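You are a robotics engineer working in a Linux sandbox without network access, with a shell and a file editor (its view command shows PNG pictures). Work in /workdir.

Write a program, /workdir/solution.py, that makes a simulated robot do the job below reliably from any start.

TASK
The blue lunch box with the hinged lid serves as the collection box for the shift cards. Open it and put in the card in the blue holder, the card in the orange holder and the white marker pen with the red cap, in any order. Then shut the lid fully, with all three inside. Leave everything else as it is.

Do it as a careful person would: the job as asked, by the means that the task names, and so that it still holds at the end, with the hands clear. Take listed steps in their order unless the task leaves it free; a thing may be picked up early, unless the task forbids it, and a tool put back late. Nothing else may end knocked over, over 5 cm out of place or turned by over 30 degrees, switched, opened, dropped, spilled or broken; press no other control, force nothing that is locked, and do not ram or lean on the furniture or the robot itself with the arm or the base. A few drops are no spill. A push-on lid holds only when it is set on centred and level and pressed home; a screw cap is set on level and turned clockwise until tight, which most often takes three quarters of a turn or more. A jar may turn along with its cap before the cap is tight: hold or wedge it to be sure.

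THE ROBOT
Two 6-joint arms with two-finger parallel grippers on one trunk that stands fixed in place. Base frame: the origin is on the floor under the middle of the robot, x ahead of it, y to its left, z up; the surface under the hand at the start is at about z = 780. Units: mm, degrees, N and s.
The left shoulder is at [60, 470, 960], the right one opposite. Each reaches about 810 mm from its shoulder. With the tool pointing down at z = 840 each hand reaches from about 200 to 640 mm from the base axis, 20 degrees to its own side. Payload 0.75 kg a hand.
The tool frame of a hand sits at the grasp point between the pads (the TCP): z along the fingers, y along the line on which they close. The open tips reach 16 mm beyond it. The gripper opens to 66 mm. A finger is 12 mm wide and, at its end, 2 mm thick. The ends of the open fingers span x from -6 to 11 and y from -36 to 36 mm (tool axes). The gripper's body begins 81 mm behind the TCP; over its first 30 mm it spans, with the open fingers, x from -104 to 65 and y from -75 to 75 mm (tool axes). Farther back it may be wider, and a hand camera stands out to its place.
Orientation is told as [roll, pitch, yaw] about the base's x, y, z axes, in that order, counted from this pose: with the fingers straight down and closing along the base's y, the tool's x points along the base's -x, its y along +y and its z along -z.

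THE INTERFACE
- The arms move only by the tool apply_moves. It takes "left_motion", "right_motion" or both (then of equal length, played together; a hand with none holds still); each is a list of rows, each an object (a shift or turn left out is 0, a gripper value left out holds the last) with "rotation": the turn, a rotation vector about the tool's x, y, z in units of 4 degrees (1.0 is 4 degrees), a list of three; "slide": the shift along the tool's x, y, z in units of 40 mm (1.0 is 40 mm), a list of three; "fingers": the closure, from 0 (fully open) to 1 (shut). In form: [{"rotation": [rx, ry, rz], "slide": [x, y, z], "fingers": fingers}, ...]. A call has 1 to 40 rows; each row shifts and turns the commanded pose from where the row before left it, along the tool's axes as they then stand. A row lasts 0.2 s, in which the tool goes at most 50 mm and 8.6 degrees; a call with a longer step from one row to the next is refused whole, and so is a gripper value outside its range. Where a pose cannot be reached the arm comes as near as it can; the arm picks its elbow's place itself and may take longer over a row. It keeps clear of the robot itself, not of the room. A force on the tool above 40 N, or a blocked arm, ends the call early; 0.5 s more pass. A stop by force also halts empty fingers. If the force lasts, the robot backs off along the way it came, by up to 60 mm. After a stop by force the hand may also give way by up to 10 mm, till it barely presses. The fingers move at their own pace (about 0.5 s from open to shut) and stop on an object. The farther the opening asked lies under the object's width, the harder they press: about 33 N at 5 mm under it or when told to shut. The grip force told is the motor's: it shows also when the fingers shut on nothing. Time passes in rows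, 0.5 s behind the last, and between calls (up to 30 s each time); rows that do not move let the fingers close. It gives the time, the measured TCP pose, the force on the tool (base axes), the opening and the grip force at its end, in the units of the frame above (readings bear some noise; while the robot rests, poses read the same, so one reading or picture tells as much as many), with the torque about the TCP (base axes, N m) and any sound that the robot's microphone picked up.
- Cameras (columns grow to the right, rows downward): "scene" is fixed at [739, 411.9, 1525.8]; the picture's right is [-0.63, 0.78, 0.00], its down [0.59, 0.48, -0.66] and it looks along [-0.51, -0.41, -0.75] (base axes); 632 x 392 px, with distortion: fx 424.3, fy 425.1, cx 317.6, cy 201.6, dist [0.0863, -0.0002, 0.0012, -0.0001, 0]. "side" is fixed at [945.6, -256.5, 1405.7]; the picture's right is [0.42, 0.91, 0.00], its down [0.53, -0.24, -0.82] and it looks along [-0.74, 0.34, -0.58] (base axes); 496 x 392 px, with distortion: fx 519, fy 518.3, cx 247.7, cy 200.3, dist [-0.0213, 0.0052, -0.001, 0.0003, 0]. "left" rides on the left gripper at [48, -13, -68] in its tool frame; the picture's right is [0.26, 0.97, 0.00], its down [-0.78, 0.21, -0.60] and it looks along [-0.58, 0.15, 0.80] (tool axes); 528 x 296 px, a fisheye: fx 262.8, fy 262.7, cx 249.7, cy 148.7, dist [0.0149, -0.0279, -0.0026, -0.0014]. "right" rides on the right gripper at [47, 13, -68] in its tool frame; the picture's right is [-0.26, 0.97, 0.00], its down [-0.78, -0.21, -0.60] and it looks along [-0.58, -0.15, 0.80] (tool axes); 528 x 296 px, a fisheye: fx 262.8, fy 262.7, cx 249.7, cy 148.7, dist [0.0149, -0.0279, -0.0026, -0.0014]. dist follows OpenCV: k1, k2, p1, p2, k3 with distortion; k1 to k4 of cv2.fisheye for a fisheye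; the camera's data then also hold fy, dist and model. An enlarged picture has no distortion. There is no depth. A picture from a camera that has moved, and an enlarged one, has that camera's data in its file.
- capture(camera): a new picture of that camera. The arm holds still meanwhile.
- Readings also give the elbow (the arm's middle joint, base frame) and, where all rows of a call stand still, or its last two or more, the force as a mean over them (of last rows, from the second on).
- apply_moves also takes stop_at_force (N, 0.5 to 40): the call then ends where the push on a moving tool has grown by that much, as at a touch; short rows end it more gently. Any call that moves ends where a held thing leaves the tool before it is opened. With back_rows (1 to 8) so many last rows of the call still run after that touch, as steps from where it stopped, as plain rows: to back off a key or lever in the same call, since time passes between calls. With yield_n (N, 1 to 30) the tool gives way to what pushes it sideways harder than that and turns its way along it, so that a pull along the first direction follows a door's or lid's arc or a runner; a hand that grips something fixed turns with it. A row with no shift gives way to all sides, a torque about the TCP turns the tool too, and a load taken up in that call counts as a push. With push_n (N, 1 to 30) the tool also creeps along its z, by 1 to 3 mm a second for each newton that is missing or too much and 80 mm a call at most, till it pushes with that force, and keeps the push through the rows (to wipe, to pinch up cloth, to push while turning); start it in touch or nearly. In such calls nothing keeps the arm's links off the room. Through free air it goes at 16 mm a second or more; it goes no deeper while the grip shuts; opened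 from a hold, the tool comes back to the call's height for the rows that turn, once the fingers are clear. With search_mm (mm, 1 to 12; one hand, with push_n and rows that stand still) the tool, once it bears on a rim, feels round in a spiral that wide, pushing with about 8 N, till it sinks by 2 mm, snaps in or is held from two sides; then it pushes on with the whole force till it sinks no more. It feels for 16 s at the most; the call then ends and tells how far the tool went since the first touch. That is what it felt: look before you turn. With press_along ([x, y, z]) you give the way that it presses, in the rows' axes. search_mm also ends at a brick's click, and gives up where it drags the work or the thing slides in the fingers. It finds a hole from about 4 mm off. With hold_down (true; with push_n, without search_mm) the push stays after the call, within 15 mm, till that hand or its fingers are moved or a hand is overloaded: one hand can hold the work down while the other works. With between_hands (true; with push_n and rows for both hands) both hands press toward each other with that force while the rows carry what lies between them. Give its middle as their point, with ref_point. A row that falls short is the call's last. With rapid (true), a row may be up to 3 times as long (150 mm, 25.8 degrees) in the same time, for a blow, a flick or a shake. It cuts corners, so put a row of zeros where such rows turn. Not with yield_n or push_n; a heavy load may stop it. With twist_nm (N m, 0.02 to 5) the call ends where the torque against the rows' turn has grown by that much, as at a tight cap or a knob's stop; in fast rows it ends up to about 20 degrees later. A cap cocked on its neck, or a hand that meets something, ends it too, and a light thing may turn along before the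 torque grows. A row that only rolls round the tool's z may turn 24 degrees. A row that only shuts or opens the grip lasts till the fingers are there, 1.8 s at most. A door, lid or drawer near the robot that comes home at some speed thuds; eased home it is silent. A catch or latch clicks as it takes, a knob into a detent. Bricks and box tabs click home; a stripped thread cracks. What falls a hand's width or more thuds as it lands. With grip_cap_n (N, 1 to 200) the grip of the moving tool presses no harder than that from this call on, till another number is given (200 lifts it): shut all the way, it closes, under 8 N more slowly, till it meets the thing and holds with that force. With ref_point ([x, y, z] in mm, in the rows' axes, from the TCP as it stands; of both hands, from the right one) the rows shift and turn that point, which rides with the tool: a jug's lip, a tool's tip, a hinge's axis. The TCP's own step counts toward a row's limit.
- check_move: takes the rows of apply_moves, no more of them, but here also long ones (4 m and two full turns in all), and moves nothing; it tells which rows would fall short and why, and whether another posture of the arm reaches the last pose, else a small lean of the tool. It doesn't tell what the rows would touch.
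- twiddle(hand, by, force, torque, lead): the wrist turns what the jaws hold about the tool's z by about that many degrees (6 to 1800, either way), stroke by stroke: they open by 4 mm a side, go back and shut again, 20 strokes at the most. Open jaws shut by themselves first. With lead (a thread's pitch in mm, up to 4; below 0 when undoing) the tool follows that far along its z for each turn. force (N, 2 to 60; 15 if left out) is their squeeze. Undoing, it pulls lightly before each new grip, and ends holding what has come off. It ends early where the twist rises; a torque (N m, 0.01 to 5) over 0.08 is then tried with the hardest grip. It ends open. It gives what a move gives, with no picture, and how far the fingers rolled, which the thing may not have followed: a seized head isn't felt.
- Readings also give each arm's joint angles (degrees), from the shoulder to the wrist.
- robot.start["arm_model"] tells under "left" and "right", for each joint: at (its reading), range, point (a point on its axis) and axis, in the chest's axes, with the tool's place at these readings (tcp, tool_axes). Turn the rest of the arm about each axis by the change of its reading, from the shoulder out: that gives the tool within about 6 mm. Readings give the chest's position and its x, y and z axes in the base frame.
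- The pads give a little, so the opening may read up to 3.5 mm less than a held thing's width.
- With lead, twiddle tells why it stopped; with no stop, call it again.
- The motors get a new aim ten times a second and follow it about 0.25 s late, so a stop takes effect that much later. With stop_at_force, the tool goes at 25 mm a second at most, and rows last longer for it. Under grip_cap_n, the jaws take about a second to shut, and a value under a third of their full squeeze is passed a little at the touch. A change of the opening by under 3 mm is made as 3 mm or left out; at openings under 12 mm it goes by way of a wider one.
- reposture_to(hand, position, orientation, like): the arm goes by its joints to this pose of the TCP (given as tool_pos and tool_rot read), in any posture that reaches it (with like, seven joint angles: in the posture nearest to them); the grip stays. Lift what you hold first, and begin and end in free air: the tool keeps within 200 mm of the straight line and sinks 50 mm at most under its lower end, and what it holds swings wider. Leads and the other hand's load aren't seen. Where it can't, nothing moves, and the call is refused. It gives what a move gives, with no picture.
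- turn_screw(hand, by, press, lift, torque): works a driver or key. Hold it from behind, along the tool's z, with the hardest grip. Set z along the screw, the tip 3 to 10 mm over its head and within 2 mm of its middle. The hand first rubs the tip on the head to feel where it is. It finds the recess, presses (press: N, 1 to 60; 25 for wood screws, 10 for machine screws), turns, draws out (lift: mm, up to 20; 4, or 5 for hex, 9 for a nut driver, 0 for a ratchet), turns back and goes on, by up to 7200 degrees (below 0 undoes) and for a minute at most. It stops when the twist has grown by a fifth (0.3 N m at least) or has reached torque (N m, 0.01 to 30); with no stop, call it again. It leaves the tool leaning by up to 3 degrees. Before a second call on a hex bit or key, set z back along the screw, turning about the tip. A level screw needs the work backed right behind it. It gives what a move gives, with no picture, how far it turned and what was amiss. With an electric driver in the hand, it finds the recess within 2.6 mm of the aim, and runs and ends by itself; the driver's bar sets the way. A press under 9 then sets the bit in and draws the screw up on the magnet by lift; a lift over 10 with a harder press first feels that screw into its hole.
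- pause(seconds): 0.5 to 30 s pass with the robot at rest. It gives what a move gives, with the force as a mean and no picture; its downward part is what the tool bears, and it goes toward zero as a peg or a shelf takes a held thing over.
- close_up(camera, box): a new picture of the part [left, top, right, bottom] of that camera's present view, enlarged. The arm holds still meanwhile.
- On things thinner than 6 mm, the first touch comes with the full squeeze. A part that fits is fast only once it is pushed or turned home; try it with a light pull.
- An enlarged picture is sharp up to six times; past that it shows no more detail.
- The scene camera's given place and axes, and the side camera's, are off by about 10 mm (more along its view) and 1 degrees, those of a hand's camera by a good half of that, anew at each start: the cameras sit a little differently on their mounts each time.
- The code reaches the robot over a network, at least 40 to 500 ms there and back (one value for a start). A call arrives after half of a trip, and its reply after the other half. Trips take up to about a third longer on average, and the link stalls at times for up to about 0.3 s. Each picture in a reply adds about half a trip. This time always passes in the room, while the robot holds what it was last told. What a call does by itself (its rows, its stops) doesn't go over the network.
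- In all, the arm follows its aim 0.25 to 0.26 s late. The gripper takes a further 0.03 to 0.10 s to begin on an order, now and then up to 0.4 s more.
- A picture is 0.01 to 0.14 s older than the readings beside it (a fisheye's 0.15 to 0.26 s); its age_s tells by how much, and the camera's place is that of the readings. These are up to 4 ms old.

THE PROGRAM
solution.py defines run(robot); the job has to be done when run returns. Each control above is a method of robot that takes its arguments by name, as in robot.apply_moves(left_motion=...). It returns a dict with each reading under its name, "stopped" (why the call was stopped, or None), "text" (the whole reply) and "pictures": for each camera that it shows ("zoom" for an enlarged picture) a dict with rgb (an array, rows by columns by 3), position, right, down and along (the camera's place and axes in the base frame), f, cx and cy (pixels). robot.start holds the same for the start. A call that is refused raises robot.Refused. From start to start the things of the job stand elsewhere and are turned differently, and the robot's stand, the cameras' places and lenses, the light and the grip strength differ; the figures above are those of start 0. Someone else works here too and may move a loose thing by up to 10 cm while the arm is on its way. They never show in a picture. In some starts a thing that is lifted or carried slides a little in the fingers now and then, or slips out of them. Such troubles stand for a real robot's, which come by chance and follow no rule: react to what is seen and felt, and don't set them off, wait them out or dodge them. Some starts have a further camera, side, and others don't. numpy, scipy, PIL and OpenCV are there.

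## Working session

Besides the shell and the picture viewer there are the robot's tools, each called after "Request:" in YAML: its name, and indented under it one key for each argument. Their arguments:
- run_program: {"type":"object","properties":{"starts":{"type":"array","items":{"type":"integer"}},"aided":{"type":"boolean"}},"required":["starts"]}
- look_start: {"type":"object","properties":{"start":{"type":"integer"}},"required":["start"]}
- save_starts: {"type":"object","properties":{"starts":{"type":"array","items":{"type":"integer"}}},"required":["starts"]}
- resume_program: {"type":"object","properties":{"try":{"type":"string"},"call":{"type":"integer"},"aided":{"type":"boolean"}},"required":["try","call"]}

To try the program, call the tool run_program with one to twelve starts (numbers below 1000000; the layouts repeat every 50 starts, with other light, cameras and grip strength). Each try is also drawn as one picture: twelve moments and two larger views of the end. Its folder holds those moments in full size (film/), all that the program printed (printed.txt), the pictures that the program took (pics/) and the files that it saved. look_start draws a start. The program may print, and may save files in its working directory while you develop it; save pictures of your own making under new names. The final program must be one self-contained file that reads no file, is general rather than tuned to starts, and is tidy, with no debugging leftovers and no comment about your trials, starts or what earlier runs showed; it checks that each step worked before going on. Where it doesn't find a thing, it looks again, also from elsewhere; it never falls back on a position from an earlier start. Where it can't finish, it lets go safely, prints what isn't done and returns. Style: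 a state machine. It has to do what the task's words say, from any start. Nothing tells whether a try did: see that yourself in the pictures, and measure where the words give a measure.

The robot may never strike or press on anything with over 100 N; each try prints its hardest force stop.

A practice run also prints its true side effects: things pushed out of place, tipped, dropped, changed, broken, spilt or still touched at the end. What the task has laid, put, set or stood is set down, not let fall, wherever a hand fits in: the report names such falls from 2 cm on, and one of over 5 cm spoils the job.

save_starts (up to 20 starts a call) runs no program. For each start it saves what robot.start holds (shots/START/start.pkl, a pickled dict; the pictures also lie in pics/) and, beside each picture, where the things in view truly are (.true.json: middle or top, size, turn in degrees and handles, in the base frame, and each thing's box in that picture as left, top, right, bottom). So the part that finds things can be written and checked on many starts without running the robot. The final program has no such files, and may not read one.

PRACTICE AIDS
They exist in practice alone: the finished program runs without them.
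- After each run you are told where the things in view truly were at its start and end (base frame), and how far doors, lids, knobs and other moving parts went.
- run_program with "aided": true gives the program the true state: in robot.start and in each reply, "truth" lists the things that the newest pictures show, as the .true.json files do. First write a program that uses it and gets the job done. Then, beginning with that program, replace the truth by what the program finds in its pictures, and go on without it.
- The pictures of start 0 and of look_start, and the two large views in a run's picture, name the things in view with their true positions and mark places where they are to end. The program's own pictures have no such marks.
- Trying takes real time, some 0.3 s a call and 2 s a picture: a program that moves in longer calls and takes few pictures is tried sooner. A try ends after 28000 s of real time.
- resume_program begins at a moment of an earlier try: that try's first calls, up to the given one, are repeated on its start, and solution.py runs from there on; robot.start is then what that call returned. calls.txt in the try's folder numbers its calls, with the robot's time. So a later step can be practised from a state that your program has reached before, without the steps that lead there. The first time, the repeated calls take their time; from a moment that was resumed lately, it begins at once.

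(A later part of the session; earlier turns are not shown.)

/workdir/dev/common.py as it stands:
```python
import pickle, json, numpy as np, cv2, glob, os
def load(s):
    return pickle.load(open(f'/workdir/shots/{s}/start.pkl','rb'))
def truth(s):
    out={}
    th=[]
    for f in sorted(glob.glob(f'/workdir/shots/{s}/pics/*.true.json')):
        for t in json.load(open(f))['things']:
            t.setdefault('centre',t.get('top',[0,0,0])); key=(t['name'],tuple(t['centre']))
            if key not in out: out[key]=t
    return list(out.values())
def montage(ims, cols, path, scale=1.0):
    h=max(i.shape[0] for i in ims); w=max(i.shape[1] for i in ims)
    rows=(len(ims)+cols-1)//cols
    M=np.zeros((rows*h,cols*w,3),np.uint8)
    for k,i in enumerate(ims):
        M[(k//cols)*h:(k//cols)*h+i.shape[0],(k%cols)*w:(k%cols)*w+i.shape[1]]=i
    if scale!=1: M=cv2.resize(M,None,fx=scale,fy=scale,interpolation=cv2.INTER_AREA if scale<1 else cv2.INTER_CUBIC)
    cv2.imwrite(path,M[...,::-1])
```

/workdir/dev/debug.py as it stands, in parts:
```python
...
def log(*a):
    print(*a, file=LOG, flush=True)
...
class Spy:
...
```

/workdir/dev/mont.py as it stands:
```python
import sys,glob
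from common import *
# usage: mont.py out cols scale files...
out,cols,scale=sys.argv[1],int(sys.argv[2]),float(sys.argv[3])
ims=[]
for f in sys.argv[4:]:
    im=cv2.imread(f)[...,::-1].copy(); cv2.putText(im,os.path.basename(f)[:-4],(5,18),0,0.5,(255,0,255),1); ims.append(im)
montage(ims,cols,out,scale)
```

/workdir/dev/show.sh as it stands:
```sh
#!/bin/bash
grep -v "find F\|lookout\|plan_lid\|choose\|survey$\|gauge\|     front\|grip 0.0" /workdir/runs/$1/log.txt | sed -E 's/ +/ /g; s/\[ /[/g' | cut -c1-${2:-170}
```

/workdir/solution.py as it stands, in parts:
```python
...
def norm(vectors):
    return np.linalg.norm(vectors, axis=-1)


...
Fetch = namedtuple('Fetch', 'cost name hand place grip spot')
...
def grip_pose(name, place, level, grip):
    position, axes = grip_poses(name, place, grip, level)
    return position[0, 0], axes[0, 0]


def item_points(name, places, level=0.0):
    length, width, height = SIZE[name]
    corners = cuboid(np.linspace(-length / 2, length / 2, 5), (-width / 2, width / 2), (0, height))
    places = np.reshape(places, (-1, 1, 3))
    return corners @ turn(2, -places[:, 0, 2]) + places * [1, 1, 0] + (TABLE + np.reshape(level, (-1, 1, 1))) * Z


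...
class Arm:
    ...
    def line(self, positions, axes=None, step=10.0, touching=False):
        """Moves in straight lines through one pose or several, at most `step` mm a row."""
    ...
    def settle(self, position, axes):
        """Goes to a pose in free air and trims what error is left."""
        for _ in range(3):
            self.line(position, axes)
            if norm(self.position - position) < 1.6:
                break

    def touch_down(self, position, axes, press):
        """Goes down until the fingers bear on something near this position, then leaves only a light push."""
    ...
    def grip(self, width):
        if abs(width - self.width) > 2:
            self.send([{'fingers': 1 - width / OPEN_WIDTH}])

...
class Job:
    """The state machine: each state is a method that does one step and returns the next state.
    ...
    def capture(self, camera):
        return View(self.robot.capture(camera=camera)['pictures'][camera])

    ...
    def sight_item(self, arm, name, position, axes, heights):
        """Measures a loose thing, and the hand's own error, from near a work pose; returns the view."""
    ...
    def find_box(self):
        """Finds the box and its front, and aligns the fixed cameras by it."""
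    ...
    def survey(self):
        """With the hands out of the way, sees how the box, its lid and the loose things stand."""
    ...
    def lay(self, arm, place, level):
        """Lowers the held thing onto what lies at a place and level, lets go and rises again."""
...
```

```bash
cd /workdir && for s in 3 4; do echo "== $s"; dev/show.sh 020_start$s 150 | grep -v "find H\|sight\|^ = \|played" ; done
```

```text
== 3
[0 1s] find_box
[16 58s] open_lid
 line right off [1.2 1.1 0.5] F [-17.0, -17.8, -2.5] w 0.0
 line right off [-1. 0.3 -2. ] F [17.3, 19.0, 0.1] w 0.0
[31 118s] aim
[34 129s] pick blue card left 0.6 [-30. 0. 0.] None
 line left off [-1.4 0.3 5.2] F [-1.2, 3.3, 14.4] w 65.4
 line left off [-1.4 0.3 2.5] F [0.2, 1.0, 11.9] w 65.4
 touched: lift 2.5
 grip 0 52.8
 line left off [0.1 -0.3 0.1] F [-4.2, 1.4, -9.2] w 52.8
[49 163s] stow blue card left 0.6 [-30. 0. 0.] None
 call 50 ['heard: thud, thud'] lid 105.0
 call 50 STOPPED stopped in row 26 (left hand): the held thing left the tool; the commanded pose is now the measured one
 EXC Setback('the left arm stopped: stopped in row 26 (left hand): the held thing left the tool; the commanded pose is now the measured one')
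[50 169s] recover
 line left off [0.5 -0.5 1. ] F [-2.1, 0.5, -10.1] w 16.0
 inside 0.11 [567.7 -82.9 45. ] [196.7 94.1 -40. ]
 inside 0.01 [588.7 -25.9 15. ] [217.7 151.1 -70. ]
[60 193s] search
 inside 0.09 [480.7 55.1 0. ] [109.7 232.1 -85. ]
 inside 0.12 [552.7 22.1 165. ] [181.7 199.1 80. ]
 inside 0.00 [429.7 -46.9 97.5] [58.7 130.1 12.5]
 inside 0.13 [507.7 -22.9 0. ] [136.7 154.1 -85. ]
 inside 0.12 [588.7 -31.9 105. ] [217.7 145.1 20. ]
 inside 0.18 [528.7 22.1 105. ] [157.7 199.1 20. ]
 inside 0.12 [588.7 -37.9 75. ] [217.7 139.1 -10. ]
 inside 0.11 [568.1 -82.8 45. ] [197.1 94.2 -40. ]
 inside 0.01 [589.1 -31.8 22.5] [218.1 145.2 -62.5]
[95 316s] search
 inside 0.08 [481.1 55.2 0. ] [110.1 232.2 -85. ]
 inside 0.12 [544.1 28.2 165. ] [173.1 205.2 80. ]
 inside 0.01 [589.1 -34.8 7.5] [218.1 142.2 -77.5]
 inside 0.13 [511.1 -22.8 0. ] [140.1 154.2 -85. ]
 inside 0.12 [586.1 -40.8 105. ] [215.1 136.2 20. ]
 inside 0.18 [523.1 19.2 90. ] [152.1 196.2 5. ]
 inside 0.12 [586.1 -49.8 75. ] [215.1 127.2 -10. ]
[130 432s] aim
[134 448s] pick orange card right 0.1 [-20. 0. 0.] None
 line right off [1.4 0.9 3.8] F [3.6, -1.5, 15.5] w 65.9
 line right off [1.5 0.6 2.4] F [-0.2, 0.1, 10.8] w 65.9
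 touched: lift 0.0
 grip 0 52.8
 line right off [1.6 -0.6 -3.1] F [-0.6, -0.4, -10.0] w 52.8
[146 473s] stow orange card right 0.1 [-20. 0. 0.] None
 box_has_moved False
 line right off [-0.8 1.3 -0.3] F [0.8, 0.8, 4.7] w 52.8
 line right off [1.1 -1.2 -1. ] F [-1.0, -1.9, -9.1] w 65.7
 inside 0.58 [498.9 -43.9 30. ] [-3.1 8.1 3. ]
[159 512s] aim
[163 522s] pick pen right 0.3 [-30. 0. 0.] None
 line right off [1.2 0.5 2.5] F [0.8, 3.0, 8.9] w 34.8
 line right off [1.4 1.4 7.4] F [-9.0, -21.8, 12.5] w 34.4
 line right off [1.4 1. 1.6] F [8.1, 18.6, -4.9] w 34.8
 touched: lift -3.1
 grip 0 15.4
 line right off [0.5 -0.6 -5. ] F [-1.3, -3.3, -9.4] w 15.6
[177 549s] stow pen right 0.3 [-30. 0. 0.] None
 box_has_moved False
 line right off [1. 0.1 2.2] F [0.2, -0.4, 5.6] w 15.6
 line right off [-1. 0.8 -2.3] F [-0.9, -1.4, -9.0] w 31.5
 inside 0.66 [514.1 -13.8 67.5] [4.1 18.2 -4.5]
[191 581s] shut_lid
 call 200 ['heard: click'] lid -0.0
 line left off [-0.6 1.3 -3.3] F [3.7, -3.6, 6.2] w 65.9
 line left off [-0.5 -0.3 -1. ] F [13.1, -16.1, -4.2] w 65.9
[204 625s] finish
== 4
[0 0s] find_box
 berth [-70.7 70.7 0. ]
[16 94s] pick orange card right 0.2 [0. 0. 0.] [270. -120. 270.]
 line right off [0.2 -0.8 4.5] F [-1.4, -1.8, 12.9] w 65.8
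 line right off [0.3 -0.7 2.5] F [5.1, 5.1, 15.0] w 65.5
 touched: lift 2.5
 grip 0 52.8
 line right off [-0.4 0.6 -2.3] F [0.6, 0.3, -9.4] w 52.8
[29 140s] set_down orange card right 0.2 [0. 0. 0.] [270. -120. 270.]
 line right off [-0.1 0.2 3.1] F [1.7, 1.2, 10.6] w 52.8
 line right off [-0.5 1.1 -0.7] F [0.5, 1.2, -9.0] w 65.8
 berth [-70.7 70.7 -0. ]
[36 168s] drag box left 0.2 
 line left off [0.5 -1.2 7.7] F [10.3, -5.5, 12.1] w 0.0
 line left off [0.5 -1.3 7. ] F [1.2, 0.4, 9.0] w 0.0
 touched: lift -4.5
 line left off [2.9 -3.4 7.8] F [14.7, -12.0, -1.3] w 0.0
 line left off [-2.2 1.4 -0.8] F [-2.6, 0.3, -9.7] w 0.0
[53 225s] open_lid
 line left off [1.8 0.6 -0.9] F [17.7, -12.2, -1.4] w 0.0
 line left off [-1. 0.1 -0.9] F [-2.7, 0.3, -9.2] w 0.0
[70 288s] aim
[74 305s] pick blue card left 0.0 [0. 0. 0.] None
 line left off [-0. -0.7 5.5] F [-3.2, -0.2, 14.4] w 65.0
 line left off [-0.1 -0.7 2.6] F [-11.8, 2.3, 9.4] w 65.3
 touched: lift 0.1
 grip 0 52.8
 call 88 STOPPED stopped in row 6 (left hand): the held thing left the tool; the commanded pose is now the measured one
 EXC Setback('the left arm stopped: stopped in row 6 (left hand): the held thing left the tool; the commanded pose is now the measured one')
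[88 337s] recover
 line left off [-0.1 0.2 2.8] F [-2.4, 1.2, -9.1] w 16.1
[98 363s] aim
[102 379s] pick blue card left 0.0 [0. 0. 0.] None
 line left off [0.7 -0.1 5.2] F [1.2, -0.4, 11.4] w 65.3
 line left off [0.5 0. 2.7] F [-23.0, 7.2, 3.9] w 65.8
 touched: lift 0.3
 grip 0 52.8
 line left off [-0.9 -0.4 1.3] F [-3.0, 1.6, -9.2] w 52.8
[115 406s] stow blue card left 0.0 [0. 0. 0.] None
 box_has_moved False
 call 119 STOPPED stopped in row 9 (left hand): the held thing left the tool; the commanded pose is now the measured one
 EXC Setback('the left arm stopped: stopped in row 9 (left hand): the held thing left the tool; the commanded pose is now the measured one')
[119 419s] recover
 line left off [-0.9 -0.2 1.8] F [-1.7, 3.2, -9.6] w 16.1
 inside 0.82 [426.2 95.2 15. ] [1.2 5.2 -1. ]
[129 447s] aim
[133 465s] pick orange card left 0.9 [-30. 22. 0.] None
 line left off [0.1 -1. 6. ] F [2.4, -0.4, 10.1] w 66.0
 line left off [0.1 -1. 2.4] F [-4.6, 10.2, 5.9] w 66.0
 touched: lift 1.6
 grip 0 52.8
 line left off [-1. 0.3 -3.3] F [-1.8, 2.5, -9.2] w 52.8
[148 500s] stow orange card left 0.7 [20. 0. 0.] None
 box_has_moved False
 line left off [-3.1 0.1 0.6] F [3.8, -2.1, 6.0] w 52.8
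 line left off [-0.4 -0.7 -1. ] F [-3.4, 2.5, -9.7] w 65.8
 inside 0.78 [420.9 113.7 37.5] [2.9 7.7 2.5]
[162 549s] aim
[166 560s] pick pen left 0.7 [15. 0. -10.] None
 line left off [0.5 0. 0.9] F [0.1, -5.0, 8.4] w 34.8
 line left off [0.6 -0.5 5.8] F [0.2, -4.0, 13.9] w 33.8
 line left off [0.5 -0.4 1.5] F [0.3, -2.0, 11.9] w 34.1
 touched: lift -1.5
 grip 0 15.6
 line left off [-1.4 2.1 -3.2] F [-1.2, 2.8, -10.1] w 15.6
[183 593s] stow pen left 0.6 [15. 0. 0.] None
 box_has_moved False
 line left off [-2.4 2.5 -1.4] F [-6.5, 6.9, 7.0] w 15.6
 line left off [0.8 1.1 1.1] F [-2.4, 1.6, -9.7] w 31.4
 inside 0.85 [432.3 98.2 97.5] [-2.7 8.2 3.5]
[199 636s] shut_lid
 line left off [0.5 1. 3.7] F [-12.1, 6.9, 3.0] w 65.5
 call 209 ['heard: click'] lid -0.0
 line left off [0.4 1.7 0.8] F [-21.5, 9.0, 0.5] w 65.5
[213 674s] drag box left 0.2 
 line left off [1.6 0.1 7.1] F [0.0, -0.4, 11.9] w 0.0
 line left off [1.6 0. 7. ] F [-3.9, 4.4, 10.4] w 0.0
 touched: lift -8.7
 line left off [0.2 -0.7 6.8] F [-15.4, 17.5, 2.4] w 0.0
 line left off [0.7 -0.3 0.9] F [-2.3, 1.5, -10.5] w 0.0
[230 706s] finish
```

```bash
cd /workdir && for s in 6; do echo "== $s"; dev/show.sh 020_start$s 150 | grep -v "find H\|sight\|played" ; done; dev/show.sh 020_start20 170 | tail -32
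```

```text
== 6
[0 0s] find_box
 = shut -0.0 box [372.5 75.1 177.7] [1.5 8.8 1.1] home [372.5 75.1 -2.3] front 0.59 {} []
 = shut -0.0 box [372.5 75.1 177.7] [1.5 8.8 1.1] home [372.5 75.1 -2.3] front 0.59 {'b': [374.0, 268.0, 151.0], 'o': [261.0, -174.0, 44.0], 'p': [220
[14 48s] open_lid
 line left off [0.4 -1.4 0.3] F [-13.3, 17.4, -4.8] w 66.0
 line left off [1.3 -0.5 1.1] F [-0.1, 0.0, -7.3] w 66.0
 = open 105.0 box [384. 72.2 179.2] [4. 9.3 1.5] home [372.5 75.1 -2.3] front 0.85 {'b': [374.0, 268.0, 151.0], 'o': [261.0, -174.0, 44.0], 'p': [220.
[28 106s] aim
[32 120s] pick blue card left 0.0 [0. 0. 0.] None
 line left off [0.6 -0.6 6.7] F [0.4, 0.7, 21.2] w 66.0
 line left off [0.6 -0.5 2.4] F [-0.4, -2.6, 14.6] w 65.6
 touched: lift -1.0
 grip 0 52.8
 line left off [-0.5 -1.5 -0.7] F [0.3, 1.3, -9.3] w 52.8
[44 147s] stow blue card left 0.2 [0. 0. 0.] None
 call 45 STOPPED stopped in row 32 (left hand): the held thing left the tool; the commanded pose is now the measured one
 EXC Setback('the left arm stopped: stopped in row 32 (left hand): the held thing left the tool; the commanded pose is now the measured one')
[45 154s] recover
 line left off [0.2 0.2 0.1] F [-0.3, 0.2, -8.8] w 16.0
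 = open 105.0 box [383.9 72.3 179.1] [3.9 9.4 1.4] home [372.5 75.1 -2.3] front 0.85 {'o': [261.0, -174.0, 44.0], 'p': [220.0, -43.0, 83.0], 'b': [347
[54 174s] aim
[57 185s] pick blue card left 0.6 [-20. -22. 0.] None
 line left off [0.2 -0.1 6.1] F [-1.8, 0.5, 16.1] w 66.0
 line left off [0.5 -0.1 2.7] F [-10.9, 8.7, 4.5] w 66.0
 touched: lift -0.7
 grip 0 52.8
 call 70 STOPPED stopped in row 7 (left hand): the held thing left the tool; the commanded pose is now the measured one
 EXC Setback('the left arm stopped: stopped in row 7 (left hand): the held thing left the tool; the commanded pose is now the measured one')
[70 214s] recover
 line left off [-0.2 0.6 -1. ] F [-1.4, 0.5, -8.3] w 16.0
 = open 105.0 box [384. 72.2 179.1] [4. 9.4 1.4] home [372.5 75.1 -2.3] front 0.85 {'o': [261.0, -174.0, 44.0], 'p': [220.0, -43.0, 83.0], 'b': [350.0
[80 238s] aim
[83 249s] pick blue card left 0.4 [-20. -22. 0.] None
 line left off [0.7 -0.8 6. ] F [7.1, -3.3, 18.9] w 66.0
 line left off [0.6 -0.9 2.5] F [9.6, -2.8, 12.6] w 66.0
 touched: lift -0.5
 grip 0 52.8
 line left off [-1.4 -0.9 -1.2] F [-1.3, 0.2, -9.1] w 52.8
[96 281s] stow blue card left 0.7 [-20. -22. 0.] None
 box_has_moved False
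 line left off [1.1 0.2 1.9] F [1.6, -2.4, 7.3] w 52.8
 line left off [0.7 -0.4 -1.3] F [-0.1, 1.0, -8.1] w 66.0
 inside 0.73 [393. 78.2 0. ] [8. 11.2 3. ]
 = open 105.0 box [384.1 72.2 179.1] [4.1 9.4 1.4] home [372.5 75.1 -2.3] front 0.85 {'o': [261.0, -174.0, 44.0], 'p': [220.0, -43.0, 83.0]} ['blue ca
[110 328s] aim
[114 344s] pick orange card right 0.3 [20. 0. 0.] None
 line right off [1.2 0.5 7. ] F [3.7, 2.8, 19.9] w 65.6
 line right off [1.2 0.4 2.5] F [6.7, 3.8, 13.5] w 65.6
 touched: lift -4.5
 grip 0 52.8
 line right off [0.8 -1.2 -0.7] F [-0.9, -1.3, -8.9] w 52.8
[127 370s] stow orange card right 0.4 [20. 0. 0.] None
 call 128 STOPPED stopped in row 30 (right hand): the held thing left the tool; the commanded pose is now the measured one
 EXC Setback('the right arm stopped: stopped in row 30 (right hand): the held thing left the tool; the commanded pose is now the measured one')
[128 375s] recover
 line right off [0.7 0.5 1.1] F [3.3, 4.8, -6.3] w 16.0
 inside 0.23 [381. 63.9 82.5] [-4. -7.1 81.5]
 inside 0.22 [384. 72.9 135. ] [-1. 1.9 -46. ]
 = open 105.0 box [384. 72.9 178.9] [4. 10.1 1.2] home [372.5 75.1 -2.3] front 0.85 {'p': [220.0, -43.0, 83.0]} ['blue card']
[138 395s] search
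 inside 0.24 [381. 69.9 105. ] [-4. -1.1 -76. ]
 inside 0.07 [336. 108.9 157.5] [-49. 37.9 -23.5]
 inside 0.25 [372. 57.9 135. ] [-13. -13.1 -46. ]
 inside 0.07 [369. 150.9 75. ] [-16. 79.9 74. ]
 inside 0.11 [399. 69.9 90. ] [14. -1.1 89. ]
 inside 0.10 [381. 0.9 75. ] [0. -18.1 87. ]
 inside 0.08 [381. 0.9 82.5] [0. -18.1 -85.5]
 inside 0.23 [380.9 66.5 82.5] [-4.1 -4.5 81.5]
 inside 0.23 [383.9 72.5 135. ] [-1.1 1.5 -46. ]
 = open 105.0 box [383.9 72.5 179. ] [3.9 9.7 1.3] home [372.5 75.1 -2.3] front 0.85 {'p': [220.0, -43.0, 83.0]} ['blue card']
[169 491s] search
 inside 0.24 [386.9 69.5 127.5] [1.9 -1.5 -53.5]
 inside 0.07 [338.9 105.5 157.5] [-46.1 34.5 -23.5]
 inside 0.25 [371.9 57.5 135. ] [-13.1 -13.5 -46. ]
 inside 0.07 [347.9 90.5 75. ] [-37.1 19.5 74. ]
 inside 0.11 [398.9 69.5 90. ] [13.9 -1.5 89. ]
 inside 0.10 [380.9 0.5 75. ] [-0.1 -18.5 87. ]
 inside 0.09 [380.9 0.5 82.5] [-0.1 -18.5 -85.5]
 = open 105.0 box [384.1 72.7 178.9] [4.1 9.9 1.2] home [372.5 75.1 -2.3] front 0.85 {'p': [220.0, -43.0, 83.0]} ['blue card']
[200 581s] aim
[204 592s] pick pen right 0.5 [0. -20. -20.] None
 line right off [-0.7 0.7 9.6] F [2.5, -2.6, 17.9] w 34.0
 line right off [-0.8 0.9 4.5] F [-10.9, -20.2, 7.5] w 34.4
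 touched: lift -4.9
 grip 0 18.0
 call 219 STOPPED stopped in row 7 (right hand): the held thing left the tool; the commanded pose is now the measured one
 EXC Setback('the right arm stopped: stopped in row 7 (right hand): the held thing left the tool; the commanded pose is now the measured one')
[219 614s] recover
 line right off [0.2 -1.9 -2.3] F [-3.1, -3.4, -8.8] w 16.0
 = open 105.0 box [384. 72.8 178.9] [4. 10. 1.2] home [372.5 75.1 -2.3] front 0.85 {'p': [219.0, -44.0, 83.0]} ['blue card']
[228 627s] aim
[232 635s] pick pen right 0.5 [0. -20. -20.] None
 line right off [0.3 -0.5 9.6] F [2.3, -2.0, 22.2] w 33.6
 line right off [0.2 -0.6 4.5] F [4.8, 2.0, 16.4] w 34.0
 touched: lift -4.4
 grip 0 15.6
 line right off [-1.5 -1.1 -2.2] F [-0.2, -2.7, -8.3] w 15.6
[246 656s] stow pen right 2.6 [0. 0. -20.] None
 box_has_moved False
 line right off [-0. 2.6 10. ] F [-1.4, -1.3, 10.9] w 15.6
 line right off [0.1 -0.4 1.6] F [0.1, 1.9, -7.9] w 31.6
 inside 0.86 [396. 42.8 292.5] [7. 1.8 -4.5]
 = open 105.0 box [384. 72.2 179.1] [4. 9.4 1.4] home [372.5 75.1 -2.3] front 0.85 {} ['blue card', 'pen']
[262 694s] shut_lid
 line left off [0.2 0. 3. ] F [-0.2, -2.2, 6.9] w 66.0
 call 273 ['heard: click'] lid -0.0
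 line left off [-0.1 0.1 0.3] F [6.8, -13.7, -5.4] w 66.0
 = shut -0.0 box [379.9 72.2 178.7] [1.9 9.3 1. ] home [372.5 75.1 -2.3] front 0.85 {} ['blue card', 'pen']
[276 736s] finish
 sight box (sup 0.78, err, ([-1. , -4.9, -1.5]), dev, ([0.3, 0.5, 0.2, 0.3, 0.2, 0.5])) twist [0.4 0.6 1. ] lift -1.4
[193 623s] pick pen left 0.2 [-15. 0. 0.] None
 find H pen 35 (sc 0.47 sup 0.92, ([337.5, 190.4, 209.7]), err, ([4.5, 6.4, -1.3]), x, ([0.1, -0. , -1.8]))
 sight pen twist [0.5 0.7 1. ] lift -3.2
 find H pen 35 (sc 0.43 sup 0.83, ([334.4, 189.6, 209. ]), err, ([1.4, 5.6, -2. ]), x, ([0.1, 0.1, -0.4]))
 sight pen twist [0.6 0.6 0.9] lift -3.6
 line left off [-3.5 2.9 0.2] F [-6.2, 5.2, 15.4] w 35.4
 line left off [-2.6 1.9 5.4] F [-16.3, 15.2, 24.6] w 37.5
 line left off [-2.8 2.2 1.5] F [-14.5, 13.7, 14.6] w 36.6
 touched: lift 1.0
 call 206 STOPPED stopped in row 1 (left hand): the force on the tool passed its limit at 40 N (the readings are from after the stop); the commanded pose is now the measu
 EXC Setback('the left arm stopped: stopped in row 1 (left hand): the force on the tool passed its limit at 40 N (the readings are from after the stop); the commanded pos
[206 648s] recover
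 line left off [-1.1 0.6 0.2] F [-0.6, -0.3, -9.1] w 15.6
 call 213 ['heard: thud'] lid 105.0
 = open 105.0 box [442.7 42.4 79.8] [3.1 -3.9 -1.6] home [436.5 54.5 80.1] front 2.03 {'p': [334.0, 190.0, 209.0]} ['blue card', 'orange card']
[215 672s] aim
 sight box (sup 0.78, err, ([-1.8, -4.5, -1.6]), dev, ([0.3, 0.5, 0.2, 0.3, 0.2, 0.5])) twist [0.4 0.7 1.2] lift -1.3
[218 681s] pick pen left 0.2 [-15. 0. 0.] None
 find H pen 35 None
 EXC Setback('the pen is not where it was')
[221 690s] recover
 line left off [1.3 -0.9 1.6] F [-1.0, -0.4, -7.7] w 66.0
 = open 105.0 box [442.9 42.4 79.9] [3.3 -3.9 -1.5] home [436.5 54.5 80.1] front 2.03 {'p': [99.0, 277.0, 0.0]} ['blue card', 'orange card']
[228 710s] shut_lid
 sight box (sup 0.62, err, ([-3.2, -9.6, -1.5]), dev, ([0.8, 0.6, 0.2, 0.3, 0.2, 1. ])) twist [0.6 2.2 1.8] lift -4.5
 line left off [-0.6 1.1 -3.6] F [1.4, -1.9, 5.5] w 66.0
 call 237 ['heard: click'] lid -0.0
 line left off [0.8 -0.5 -0.4] F [11.0, -9.9, -5.8] w 66.0
 played box reached [-0.6 1.1 -3.6] lid -0.0 box [439.6 46.3 81.4]
 = shut -0.0 box [436.3 43.9 80.9] [-3.3 -2.4 -0.5] home [436.5 54.5 80.1] front 2.03 {'p': [99.0, 277.0, 0.0]} ['blue card', 'orange card']
[240 753s] finish
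```

```bash
cd /workdir && ls runs/020_start6/pics | grep png | tr '\n' ' '; cd dev; python3 - <<'E'
import glob,cv2,os
from common import *
R='/workdir/runs/020_start6/pics/'
fs=sorted(glob.glob(R+'*.png'))
sel=[f for f in fs if 158<=int(os.path.basename(f)[:3])<=176]
print(sel)
E
```

```text
000_left.png 000_right.png 000_scene.png 000_side.png 007_scene.png 008_side.png 009_zoom.png 010_zoom.png 014_left.png 017_scene.png 018_side.png 023_left.png 036_scene.png 037_side.png 042_left.png 046_left.png 050_left.png 068_scene.png 069_side.png 073_left.png 078_left.png 082_left.png 099_scene.png 100_side.png 104_left.png 109_left.png 112_left.png 124_scene.png 125_side.png 131_left.png 134_scene.png 135_side.png 140_right.png 144_right.png 148_right.png 166_scene.png 167_side.png 170_left.png 174_left.png 179_right.png 184_right.png 188_left.png 194_right.png 197_right.png 201_scene.png 202_side.png 205_left.png 208_left.png 214_right.png 218_right.png 223_left.png 229_right.png 232_right.png 235_scene.png 236_side.png 240_right.png 244_right.png 247_right.png 264_scene.png 265_side.png 269_right.png 273_right.png 276_right.png 288_scene.png 289_side.png 296_right.png 299_scene.png 300_side.png 303_left.png 314_scene.png 315_side.png ['/workdir/runs/020_start6/pics/166_scene.png', '/workdir/runs/020_start6/pics/167_side.png', '/workdir/runs/020_start6/pics/170_left.png', '/workdir/runs/020_start6/pics/174_left.png']
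```

```bash
cd /workdir/dev; R=../runs/020_start6/pics; python3 mont.py ../tmp/a.png 2 1.0 $R/166_scene.png $R/167_side.png $R/170_left.png $R/276_right.png
```

```text
(no output)
```

View /workdir/tmp/a.png

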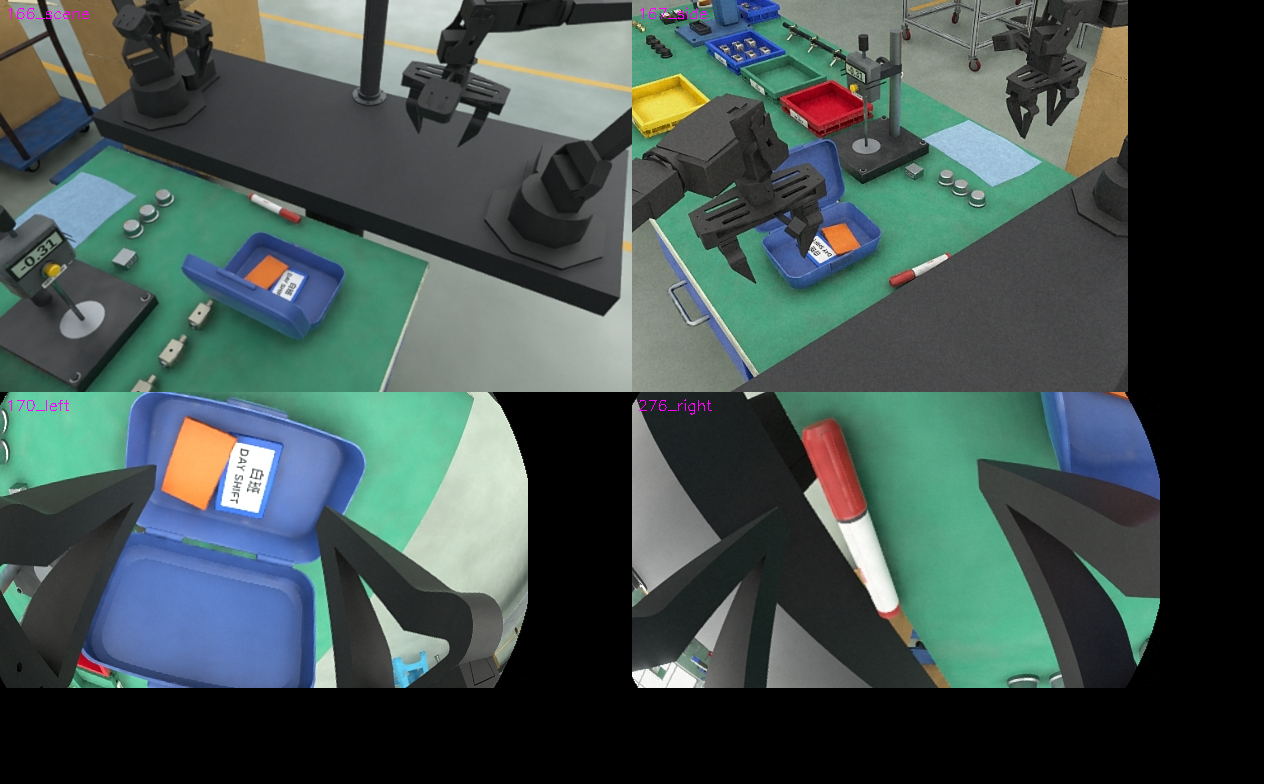

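```bash
cd /workdir && cat > dev/exp_hold.py <<'E'

def run(robot):
    j = Job(Spy(robot)); j.find_box(); j.survey(); j.berth = j.scene.box
    name = 'blue card'; arm = j.arms['left']; ims = []
    spot = j.scene.loose[name].copy()
    for rep in range(7):
        try:
            j.plan = Fetch(0, name, 'left', j.scene.loose[name], np.zeros(3), None)
            position, axes = grip_pose(name, j.plan.place, 0, j.plan.grip)
            for hs in ((90,), (45,)):
                j.sight_item(arm, name, position, axes, hs)
                j.plan = j.plan._replace(place=j.scene.loose[name])
                position, axes = grip_pose(name, j.plan.place, 0, j.plan.grip)
            arm.line(position + 40 * Z, axes); arm.settle(position + 16 * Z, axes); arm.touch_down(position, axes, 2.5)
            arm.grip(0); arm.load = (item_points(name, j.scene.loose[name])[0] - position) @ axes
            def snap(tag):
                r = j.robot.capture(camera='left'); im = r['pictures']['left']['rgb']
                cs = [t for t in r.get('truth', []) if t['name'] == 'shift card holder']
                t = min(cs, key=lambda t: norm(np.array(t['centre']) - arm.told[0])) if cs else None
                if rep == 0 and tag == 'grip': log(t)
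                log('   ', rep, tag, 't', arm.reply['time_s'], 'w', arm.width, 'f', arm.reply['left_finger_force'], None if t is None else (np.array(t['centre']) - arm.told[0]) @ arm.told[1], t and t.get('size'))
                cv2.imwrite('h_%d_%s.png' % (rep, tag), im[..., ::-1])
            snap('grip')
            for k, d in enumerate([(0, 0, 8), (0, 0, 22), (0, -25, 25), (30, 0, 25), (0, 0, 25), (0, -25, 25), (30, 0, 25), (0, 0, 25)]):
                arm.line(position + d, axes, step=6, touching=True); snap(str(k))
            j.lay(arm, j.plan.place, 0)
        except Setback as e:
            log('   SETBACK', e); snap('lost'); arm.load = None
            arm.line(arm.position + 40 * Z, touching=True); arm.grip(66)
            j.survey()
            if name not in j.scene.loose: break
E
cat src/p*.py dev/debug.py dev/exp_hold.py > solution.py
```

```text
(no output)
```

Request:
run_program:
  starts: [6]
  aided: true

```text
start 6: the program ran to its end; ended at 472 s after 252 calls; force stops 0; side effects: none; picture: runs/021_start6/film.png
truly, at the start (base frame, mm): second lunch box lid middle [368.0, 66.0, 847.0], turned to -0.0 degrees (shut 0.0, open 105.0); shift card holder middle [374.0, 258.0, 783.0], turned -30.0 degrees; shift card holder middle [253.0, -185.0, 783.0], turned -137.0 degrees; marker pen middle [219.0, -52.0, 789.0], turned 83.0 degrees; lunch box middle [371.0, 66.0, 801.0], turned -93.0 degrees; height gauge set key middle [600.0, -181.0, 977.0], slid to -0.0 (shut 0.0, open 5.0); steel hob knob middle [299.0, -292.0, 792.0], turned 176.0 degrees; height gauge plunger middle [600.0, -210.0, 1004.0], slid to -0.0 (shut 0.0, open 60.0); steel hob knob middle [351.0, -291.0, 792.0], turned -180.0 degrees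; drilled valve casting middle [499.0, -38.0, 792.0], turned 180.0 degrees; steel hob knob middle [398.0, -292.0, 792.0], turned -177.0 degrees; 20 mm gauge block middle [465.0, -250.0, 790.0], turned -176.0 degrees; drilled valve casting middle [574.0, -39.0, 792.0], turned 180.0 degrees; main bench right drawer middle [520.0, 164.0, 666.0], slid to 0.0 (shut 0.0, open 320.0)
truly, at the end (base frame, mm): second lunch box lid middle [331.0, 70.0, 847.0], turned to -0.0 degrees (shut 0.0, open 105.0); shift card holder middle [366.0, 251.0, 783.0], turned -22.0 degrees; shift card holder middle [253.0, -185.0, 783.0], turned -137.0 degrees; marker pen middle [219.0, -52.0, 789.0], turned 83.0 degrees; lunch box middle [334.0, 71.0, 801.0], turned -74.0 degrees; main bench right drawer middle [520.0, 164.0, 666.0], slid to 0.0 (shut 0.0, open 320.0); steel hob knob middle [299.0, -292.0, 792.0], turned 176.0 degrees; drilled valve casting middle [499.0, -38.0, 792.0], turned 180.0 degrees; steel hob knob middle [351.0, -291.0, 792.0], turned -180.0 degrees; steel hob knob middle [398.0, -292.0, 792.0], turned -177.0 degrees; drilled valve casting middle [574.0, -39.0, 792.0], turned 180.0 degrees; 20 mm gauge block middle [465.0, -250.0, 790.0], turned -176.0 degrees; drilled valve casting middle [649.0, -41.0, 792.0], turned 180.0 degrees; cotton rag middle [437.0, -452.0, 781.0], its own corners [[571.0, -364.0, 781.0], [314.0, -359.0, 782.0], [307.0, -531.0, 781.0], [563.0, -536.0, 781.0]], 100% lying open; height gauge plunger middle [600.0, -210.0, 1004.0], slid to -0.0 (shut 0.0, open 60.0); height gauge set key middle [600.0, -181.0, 977.0], slid to -0.0 (shut 0.0, open 5.0)
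truly, parts that move: second lunch box lid turns from 0 (shut) to 105 (open) degrees: -0 at the start, -0 to -0 on the way, -0 at the end; height gauge set key slides from 0 (shut) to 5 (open) mm: -0 at the start, -0 to -0 on the way, -0 at the end; height gauge plunger slides from 0 (shut) to 60 (open) mm: -0 at the start, -0 to -0 on the way, -0 at the end; main bench right drawer slides from 0 (shut) to 320 (open) mm: 0 at the start, 0 to 0 on the way, 0 at the end
```

```bash
cd /workdir && grep -v "find\|lookout\|gauge\|front\|line left" runs/021_start6/log.txt | sed -E 's/ +/ /g; s/\[ /[/g' | cut -c1-110 | head -120
```

```text
[11 34s] survey
 sight blue card twist [-1.3 2.5 -2.5] lift 1.2
 sight blue card twist [-1.7 3.2 -2.5] lift 0.8
 touched: lift 0.2
 grip 0 54.4
{'name': 'shift card holder', 'centre': [373.0, 255.0, 783.0], 'size': [86.0, 54.0, 6.0], 'yaw': -29.0, 'tilt'
 0 grip t 79.0 w 54.4 f 27.7 [4.3 5. 12.2] [86.0, 54.0, 6.0]
 0 0 t 80.7 w 54.4 f 28.1 [4.3 4.8 12. ] [86.0, 54.0, 6.0]
 0 1 t 82.4 w 54.4 f 27.9 [5.1 5. 11.7] [86.0, 54.0, 6.0]
 0 2 t 84.5 w 54.4 f 27.6 [4.8 5.6 13. ] [86.0, 54.0, 6.0]
 0 3 t 87.0 w 54.4 f 27.7 [4.9 4.6 12. ] [86.0, 54.0, 6.0]
 0 4 t 89.3 w 54.4 f 27.6 [4.4 5.2 12.8] [86.0, 54.0, 6.0]
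 0 5 t 91.5 w 54.4 f 27.9 [4.8 5.4 12.5] [86.0, 54.0, 6.0]
 0 6 t 94.0 w 54.4 f 27.8 [4.6 5.2 12.4] [86.0, 54.0, 6.0]
 0 7 t 96.3 w 54.4 f 27.6 [4.6 5.4 12. ] [86.0, 54.0, 6.0]
 sight blue card twist [-2.3 3.7 -2.5] lift -0.5
 sight blue card twist [-2.3 3.5 -2.5] lift -0.6
 touched: lift -0.0
 grip 0 53.6
 1 grip t 145.5 w 53.6 f 28.0 [5.9 5.2 12.5] [86.0, 54.0, 6.0]
 1 0 t 147.2 w 53.6 f 27.8 [6. 5.5 12.8] [86.0, 54.0, 6.0]
 1 1 t 148.9 w 53.6 f 27.9 [6. 4.9 11.5] [86.0, 54.0, 6.0]
 1 2 t 151.2 w 53.6 f 28.3 [5.9 6.5 12.9] [86.0, 54.0, 6.0]
 1 3 t 153.8 w 53.6 f 28.1 [5.1 4.7 12.4] [86.0, 54.0, 6.0]
 1 4 t 156.1 w 53.6 f 28.4 [5.9 5.4 13. ] [86.0, 54.0, 6.0]
 1 5 t 158.4 w 53.6 f 27.8 [5.8 6.5 12.9] [86.0, 54.0, 6.0]
 1 6 t 160.8 w 53.6 f 27.8 [5.3 5.2 13.4] [86.0, 54.0, 6.0]
 1 7 t 163.2 w 53.6 f 28.1 [5.9 4.7 12.9] [86.0, 54.0, 6.0]
 sight blue card twist [-2.4 3.6 -2.5] lift -0.8
 sight blue card twist [-2.3 3.6 -2.5] lift -0.4
 touched: lift -0.1
 grip 0 52.8
 2 grip t 217.0 w 52.8 f 27.9 [5.9 6. 12.5] [86.0, 54.0, 6.0]
 2 0 t 218.5 w 52.8 f 28.2 [5.5 4.8 12.7] [86.0, 54.0, 6.0]
 2 1 t 220.2 w 52.8 f 27.8 [5.8 5.1 12.6] [86.0, 54.0, 6.0]
 2 2 t 222.5 w 52.8 f 27.6 [6.8 5.9 13. ] [86.0, 54.0, 6.0]
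 2 3 t 224.9 w 52.8 f 28.3 [5.7 5. 12.8] [86.0, 54.0, 6.0]
 2 4 t 227.2 w 52.8 f 27.8 [6.5 5.7 11.9] [86.0, 54.0, 6.0]
 2 5 t 229.7 w 52.8 f 28.2 [7.1 6.1 12.7] [86.0, 54.0, 6.0]
 2 6 t 232.2 w 52.8 f 28.2 [6. 5.5 12.9] [86.0, 54.0, 6.0]
 2 7 t 234.5 w 52.8 f 28.0 [5.6 5.3 12.3] [86.0, 54.0, 6.0]
 sight blue card twist [-2.6 3.6 -2.5] lift 0.7
 sight blue card twist [-3. 2.2 -2.5] lift 0.6
 touched: lift -0.3
 grip 0 52.8
 3 grip t 282.4 w 52.8 f 27.8 [8.1 4.5 12.7] [86.0, 54.0, 6.0]
 3 0 t 283.9 w 52.8 f 28.3 [9. 5. 11.5] [86.0, 54.0, 6.0]
 3 1 t 285.6 w 52.8 f 28.2 [9. 5.5 12.6] [86.0, 54.0, 6.0]
 3 2 t 287.9 w 52.8 f 27.7 [8.7 5.9 12.2] [86.0, 54.0, 6.0]
 3 3 t 290.4 w 52.8 f 28.1 [8.6 5. 12.2] [86.0, 54.0, 6.0]
 3 4 t 292.6 w 52.8 f 27.8 [8.6 6. 15.8] [86.0, 54.0, 6.0]
 3 5 t 294.9 w 52.8 f 27.6 [8.6 6.5 16.3] [86.0, 54.0, 6.0]
 3 6 t 297.4 w 52.8 f 27.4 [9.3 5. 16. ] [86.0, 54.0, 6.0]
 3 7 t 299.8 w 52.8 f 27.7 [8.8 5.4 16.4] [86.0, 54.0, 6.0]
 sight blue card twist [-2.8 1.3 -2.5] lift 1.3
 sight blue card twist [-3. 2.1 -2.5] lift -0.1
 touched: lift -0.4
 grip 0 52.8
 4 grip t 345.3 w 52.8 f 28.2 [5.8 5.9 11.6] [86.0, 54.0, 6.0]
 4 0 t 346.9 w 52.8 f 28.4 [6.2 5.3 11.5] [86.0, 54.0, 6.0]
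 4 1 t 348.6 w 52.8 f 27.5 [6.7 5.3 11.2] [86.0, 54.0, 6.0]
 4 2 t 350.7 w 52.8 f 28.0 [6.1 5.4 11.9] [86.0, 54.0, 6.0]
 4 3 t 353.2 w 52.8 f 28.0 [6.5 5.4 12.3] [86.0, 54.0, 6.0]
 4 4 t 355.5 w 52.8 f 27.9 [6.1 5.3 12. ] [86.0, 54.0, 6.0]
 4 5 t 357.7 w 52.8 f 27.4 [6.2 5.9 12.6] [86.0, 54.0, 6.0]
 4 6 t 360.2 w 52.8 f 28.2 [6.5 5.6 12.4] [86.0, 54.0, 6.0]
 4 7 t 362.5 w 52.8 f 27.7 [6.4 6.2 11.9] [86.0, 54.0, 6.0]
 sight blue card twist [-2.9 2.2 -2.5] lift -0.1
 sight blue card twist [-2.8 0.6 -2.4] lift 0.6
 touched: lift 0.4
 grip 0 52.8
 5 grip t 393.3 w 52.8 f 27.7 [5.8 4.7 12.7] [86.0, 54.0, 6.0]
 5 0 t 394.8 w 52.8 f 28.2 [5.7 5.2 12.2] [86.0, 54.0, 6.0]
 5 1 t 396.5 w 52.8 f 27.8 [6.9 5.3 11.8] [86.0, 54.0, 6.0]
 5 2 t 398.7 w 52.8 f 28.3 [5.9 6.4 11.6] [86.0, 54.0, 6.0]
 5 3 t 401.2 w 52.8 f 28.0 [6.7 4.5 12.6] [86.0, 54.0, 6.0]
 5 4 t 403.5 w 52.8 f 27.9 [6. 5.4 12.6] [86.0, 54.0, 6.0]
 5 5 t 405.8 w 52.8 f 28.1 [5.5 6.1 11.7] [86.0, 54.0, 6.0]
 5 6 t 408.3 w 52.8 f 27.8 [6.2 4.8 12.6] [86.0, 54.0, 6.0]
 5 7 t 410.6 w 52.8 f 28.4 [5.7 5.2 11.5] [86.0, 54.0, 6.0]
 sight blue card twist [-3.1 0.2 -2.4] lift 0.4
 sight blue card twist [-2.7 0.4 -2.4] lift 0.8
 touched: lift 0.3
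 grip 0 52.8
 6 grip t 449.5 w 52.8 f 28.5 [7.5 4.9 12.4] [86.0, 54.0, 6.0]
 6 0 t 451.0 w 52.8 f 28.3 [7.5 4.9 12.4] [86.0, 54.0, 6.0]
 6 1 t 452.7 w 52.8 f 28.3 [7.5 5.4 12.4] [86.0, 54.0, 6.0]
 6 2 t 455.2 w 52.8 f 27.8 [7.1 5.6 12.2] [86.0, 54.0, 6.0]
 6 3 t 457.6 w 52.8 f 27.9 [7.9 4.4 12.3] [86.0, 54.0, 6.0]
 6 4 t 460.1 w 52.8 f 27.9 [7.2 4.9 12.4] [86.0, 54.0, 6.0]
 6 5 t 462.4 w 52.8 f 28.3 [7.3 5.9 12.8] [86.0, 54.0, 6.0]
 6 6 t 464.9 w 52.8 f 27.9 [7.9 4.5 11.9] [86.0, 54.0, 6.0]
 6 7 t 467.4 w 52.8 f 28.1 [7.9 5.1 11.7] [86.0, 54.0, 6.0]
```

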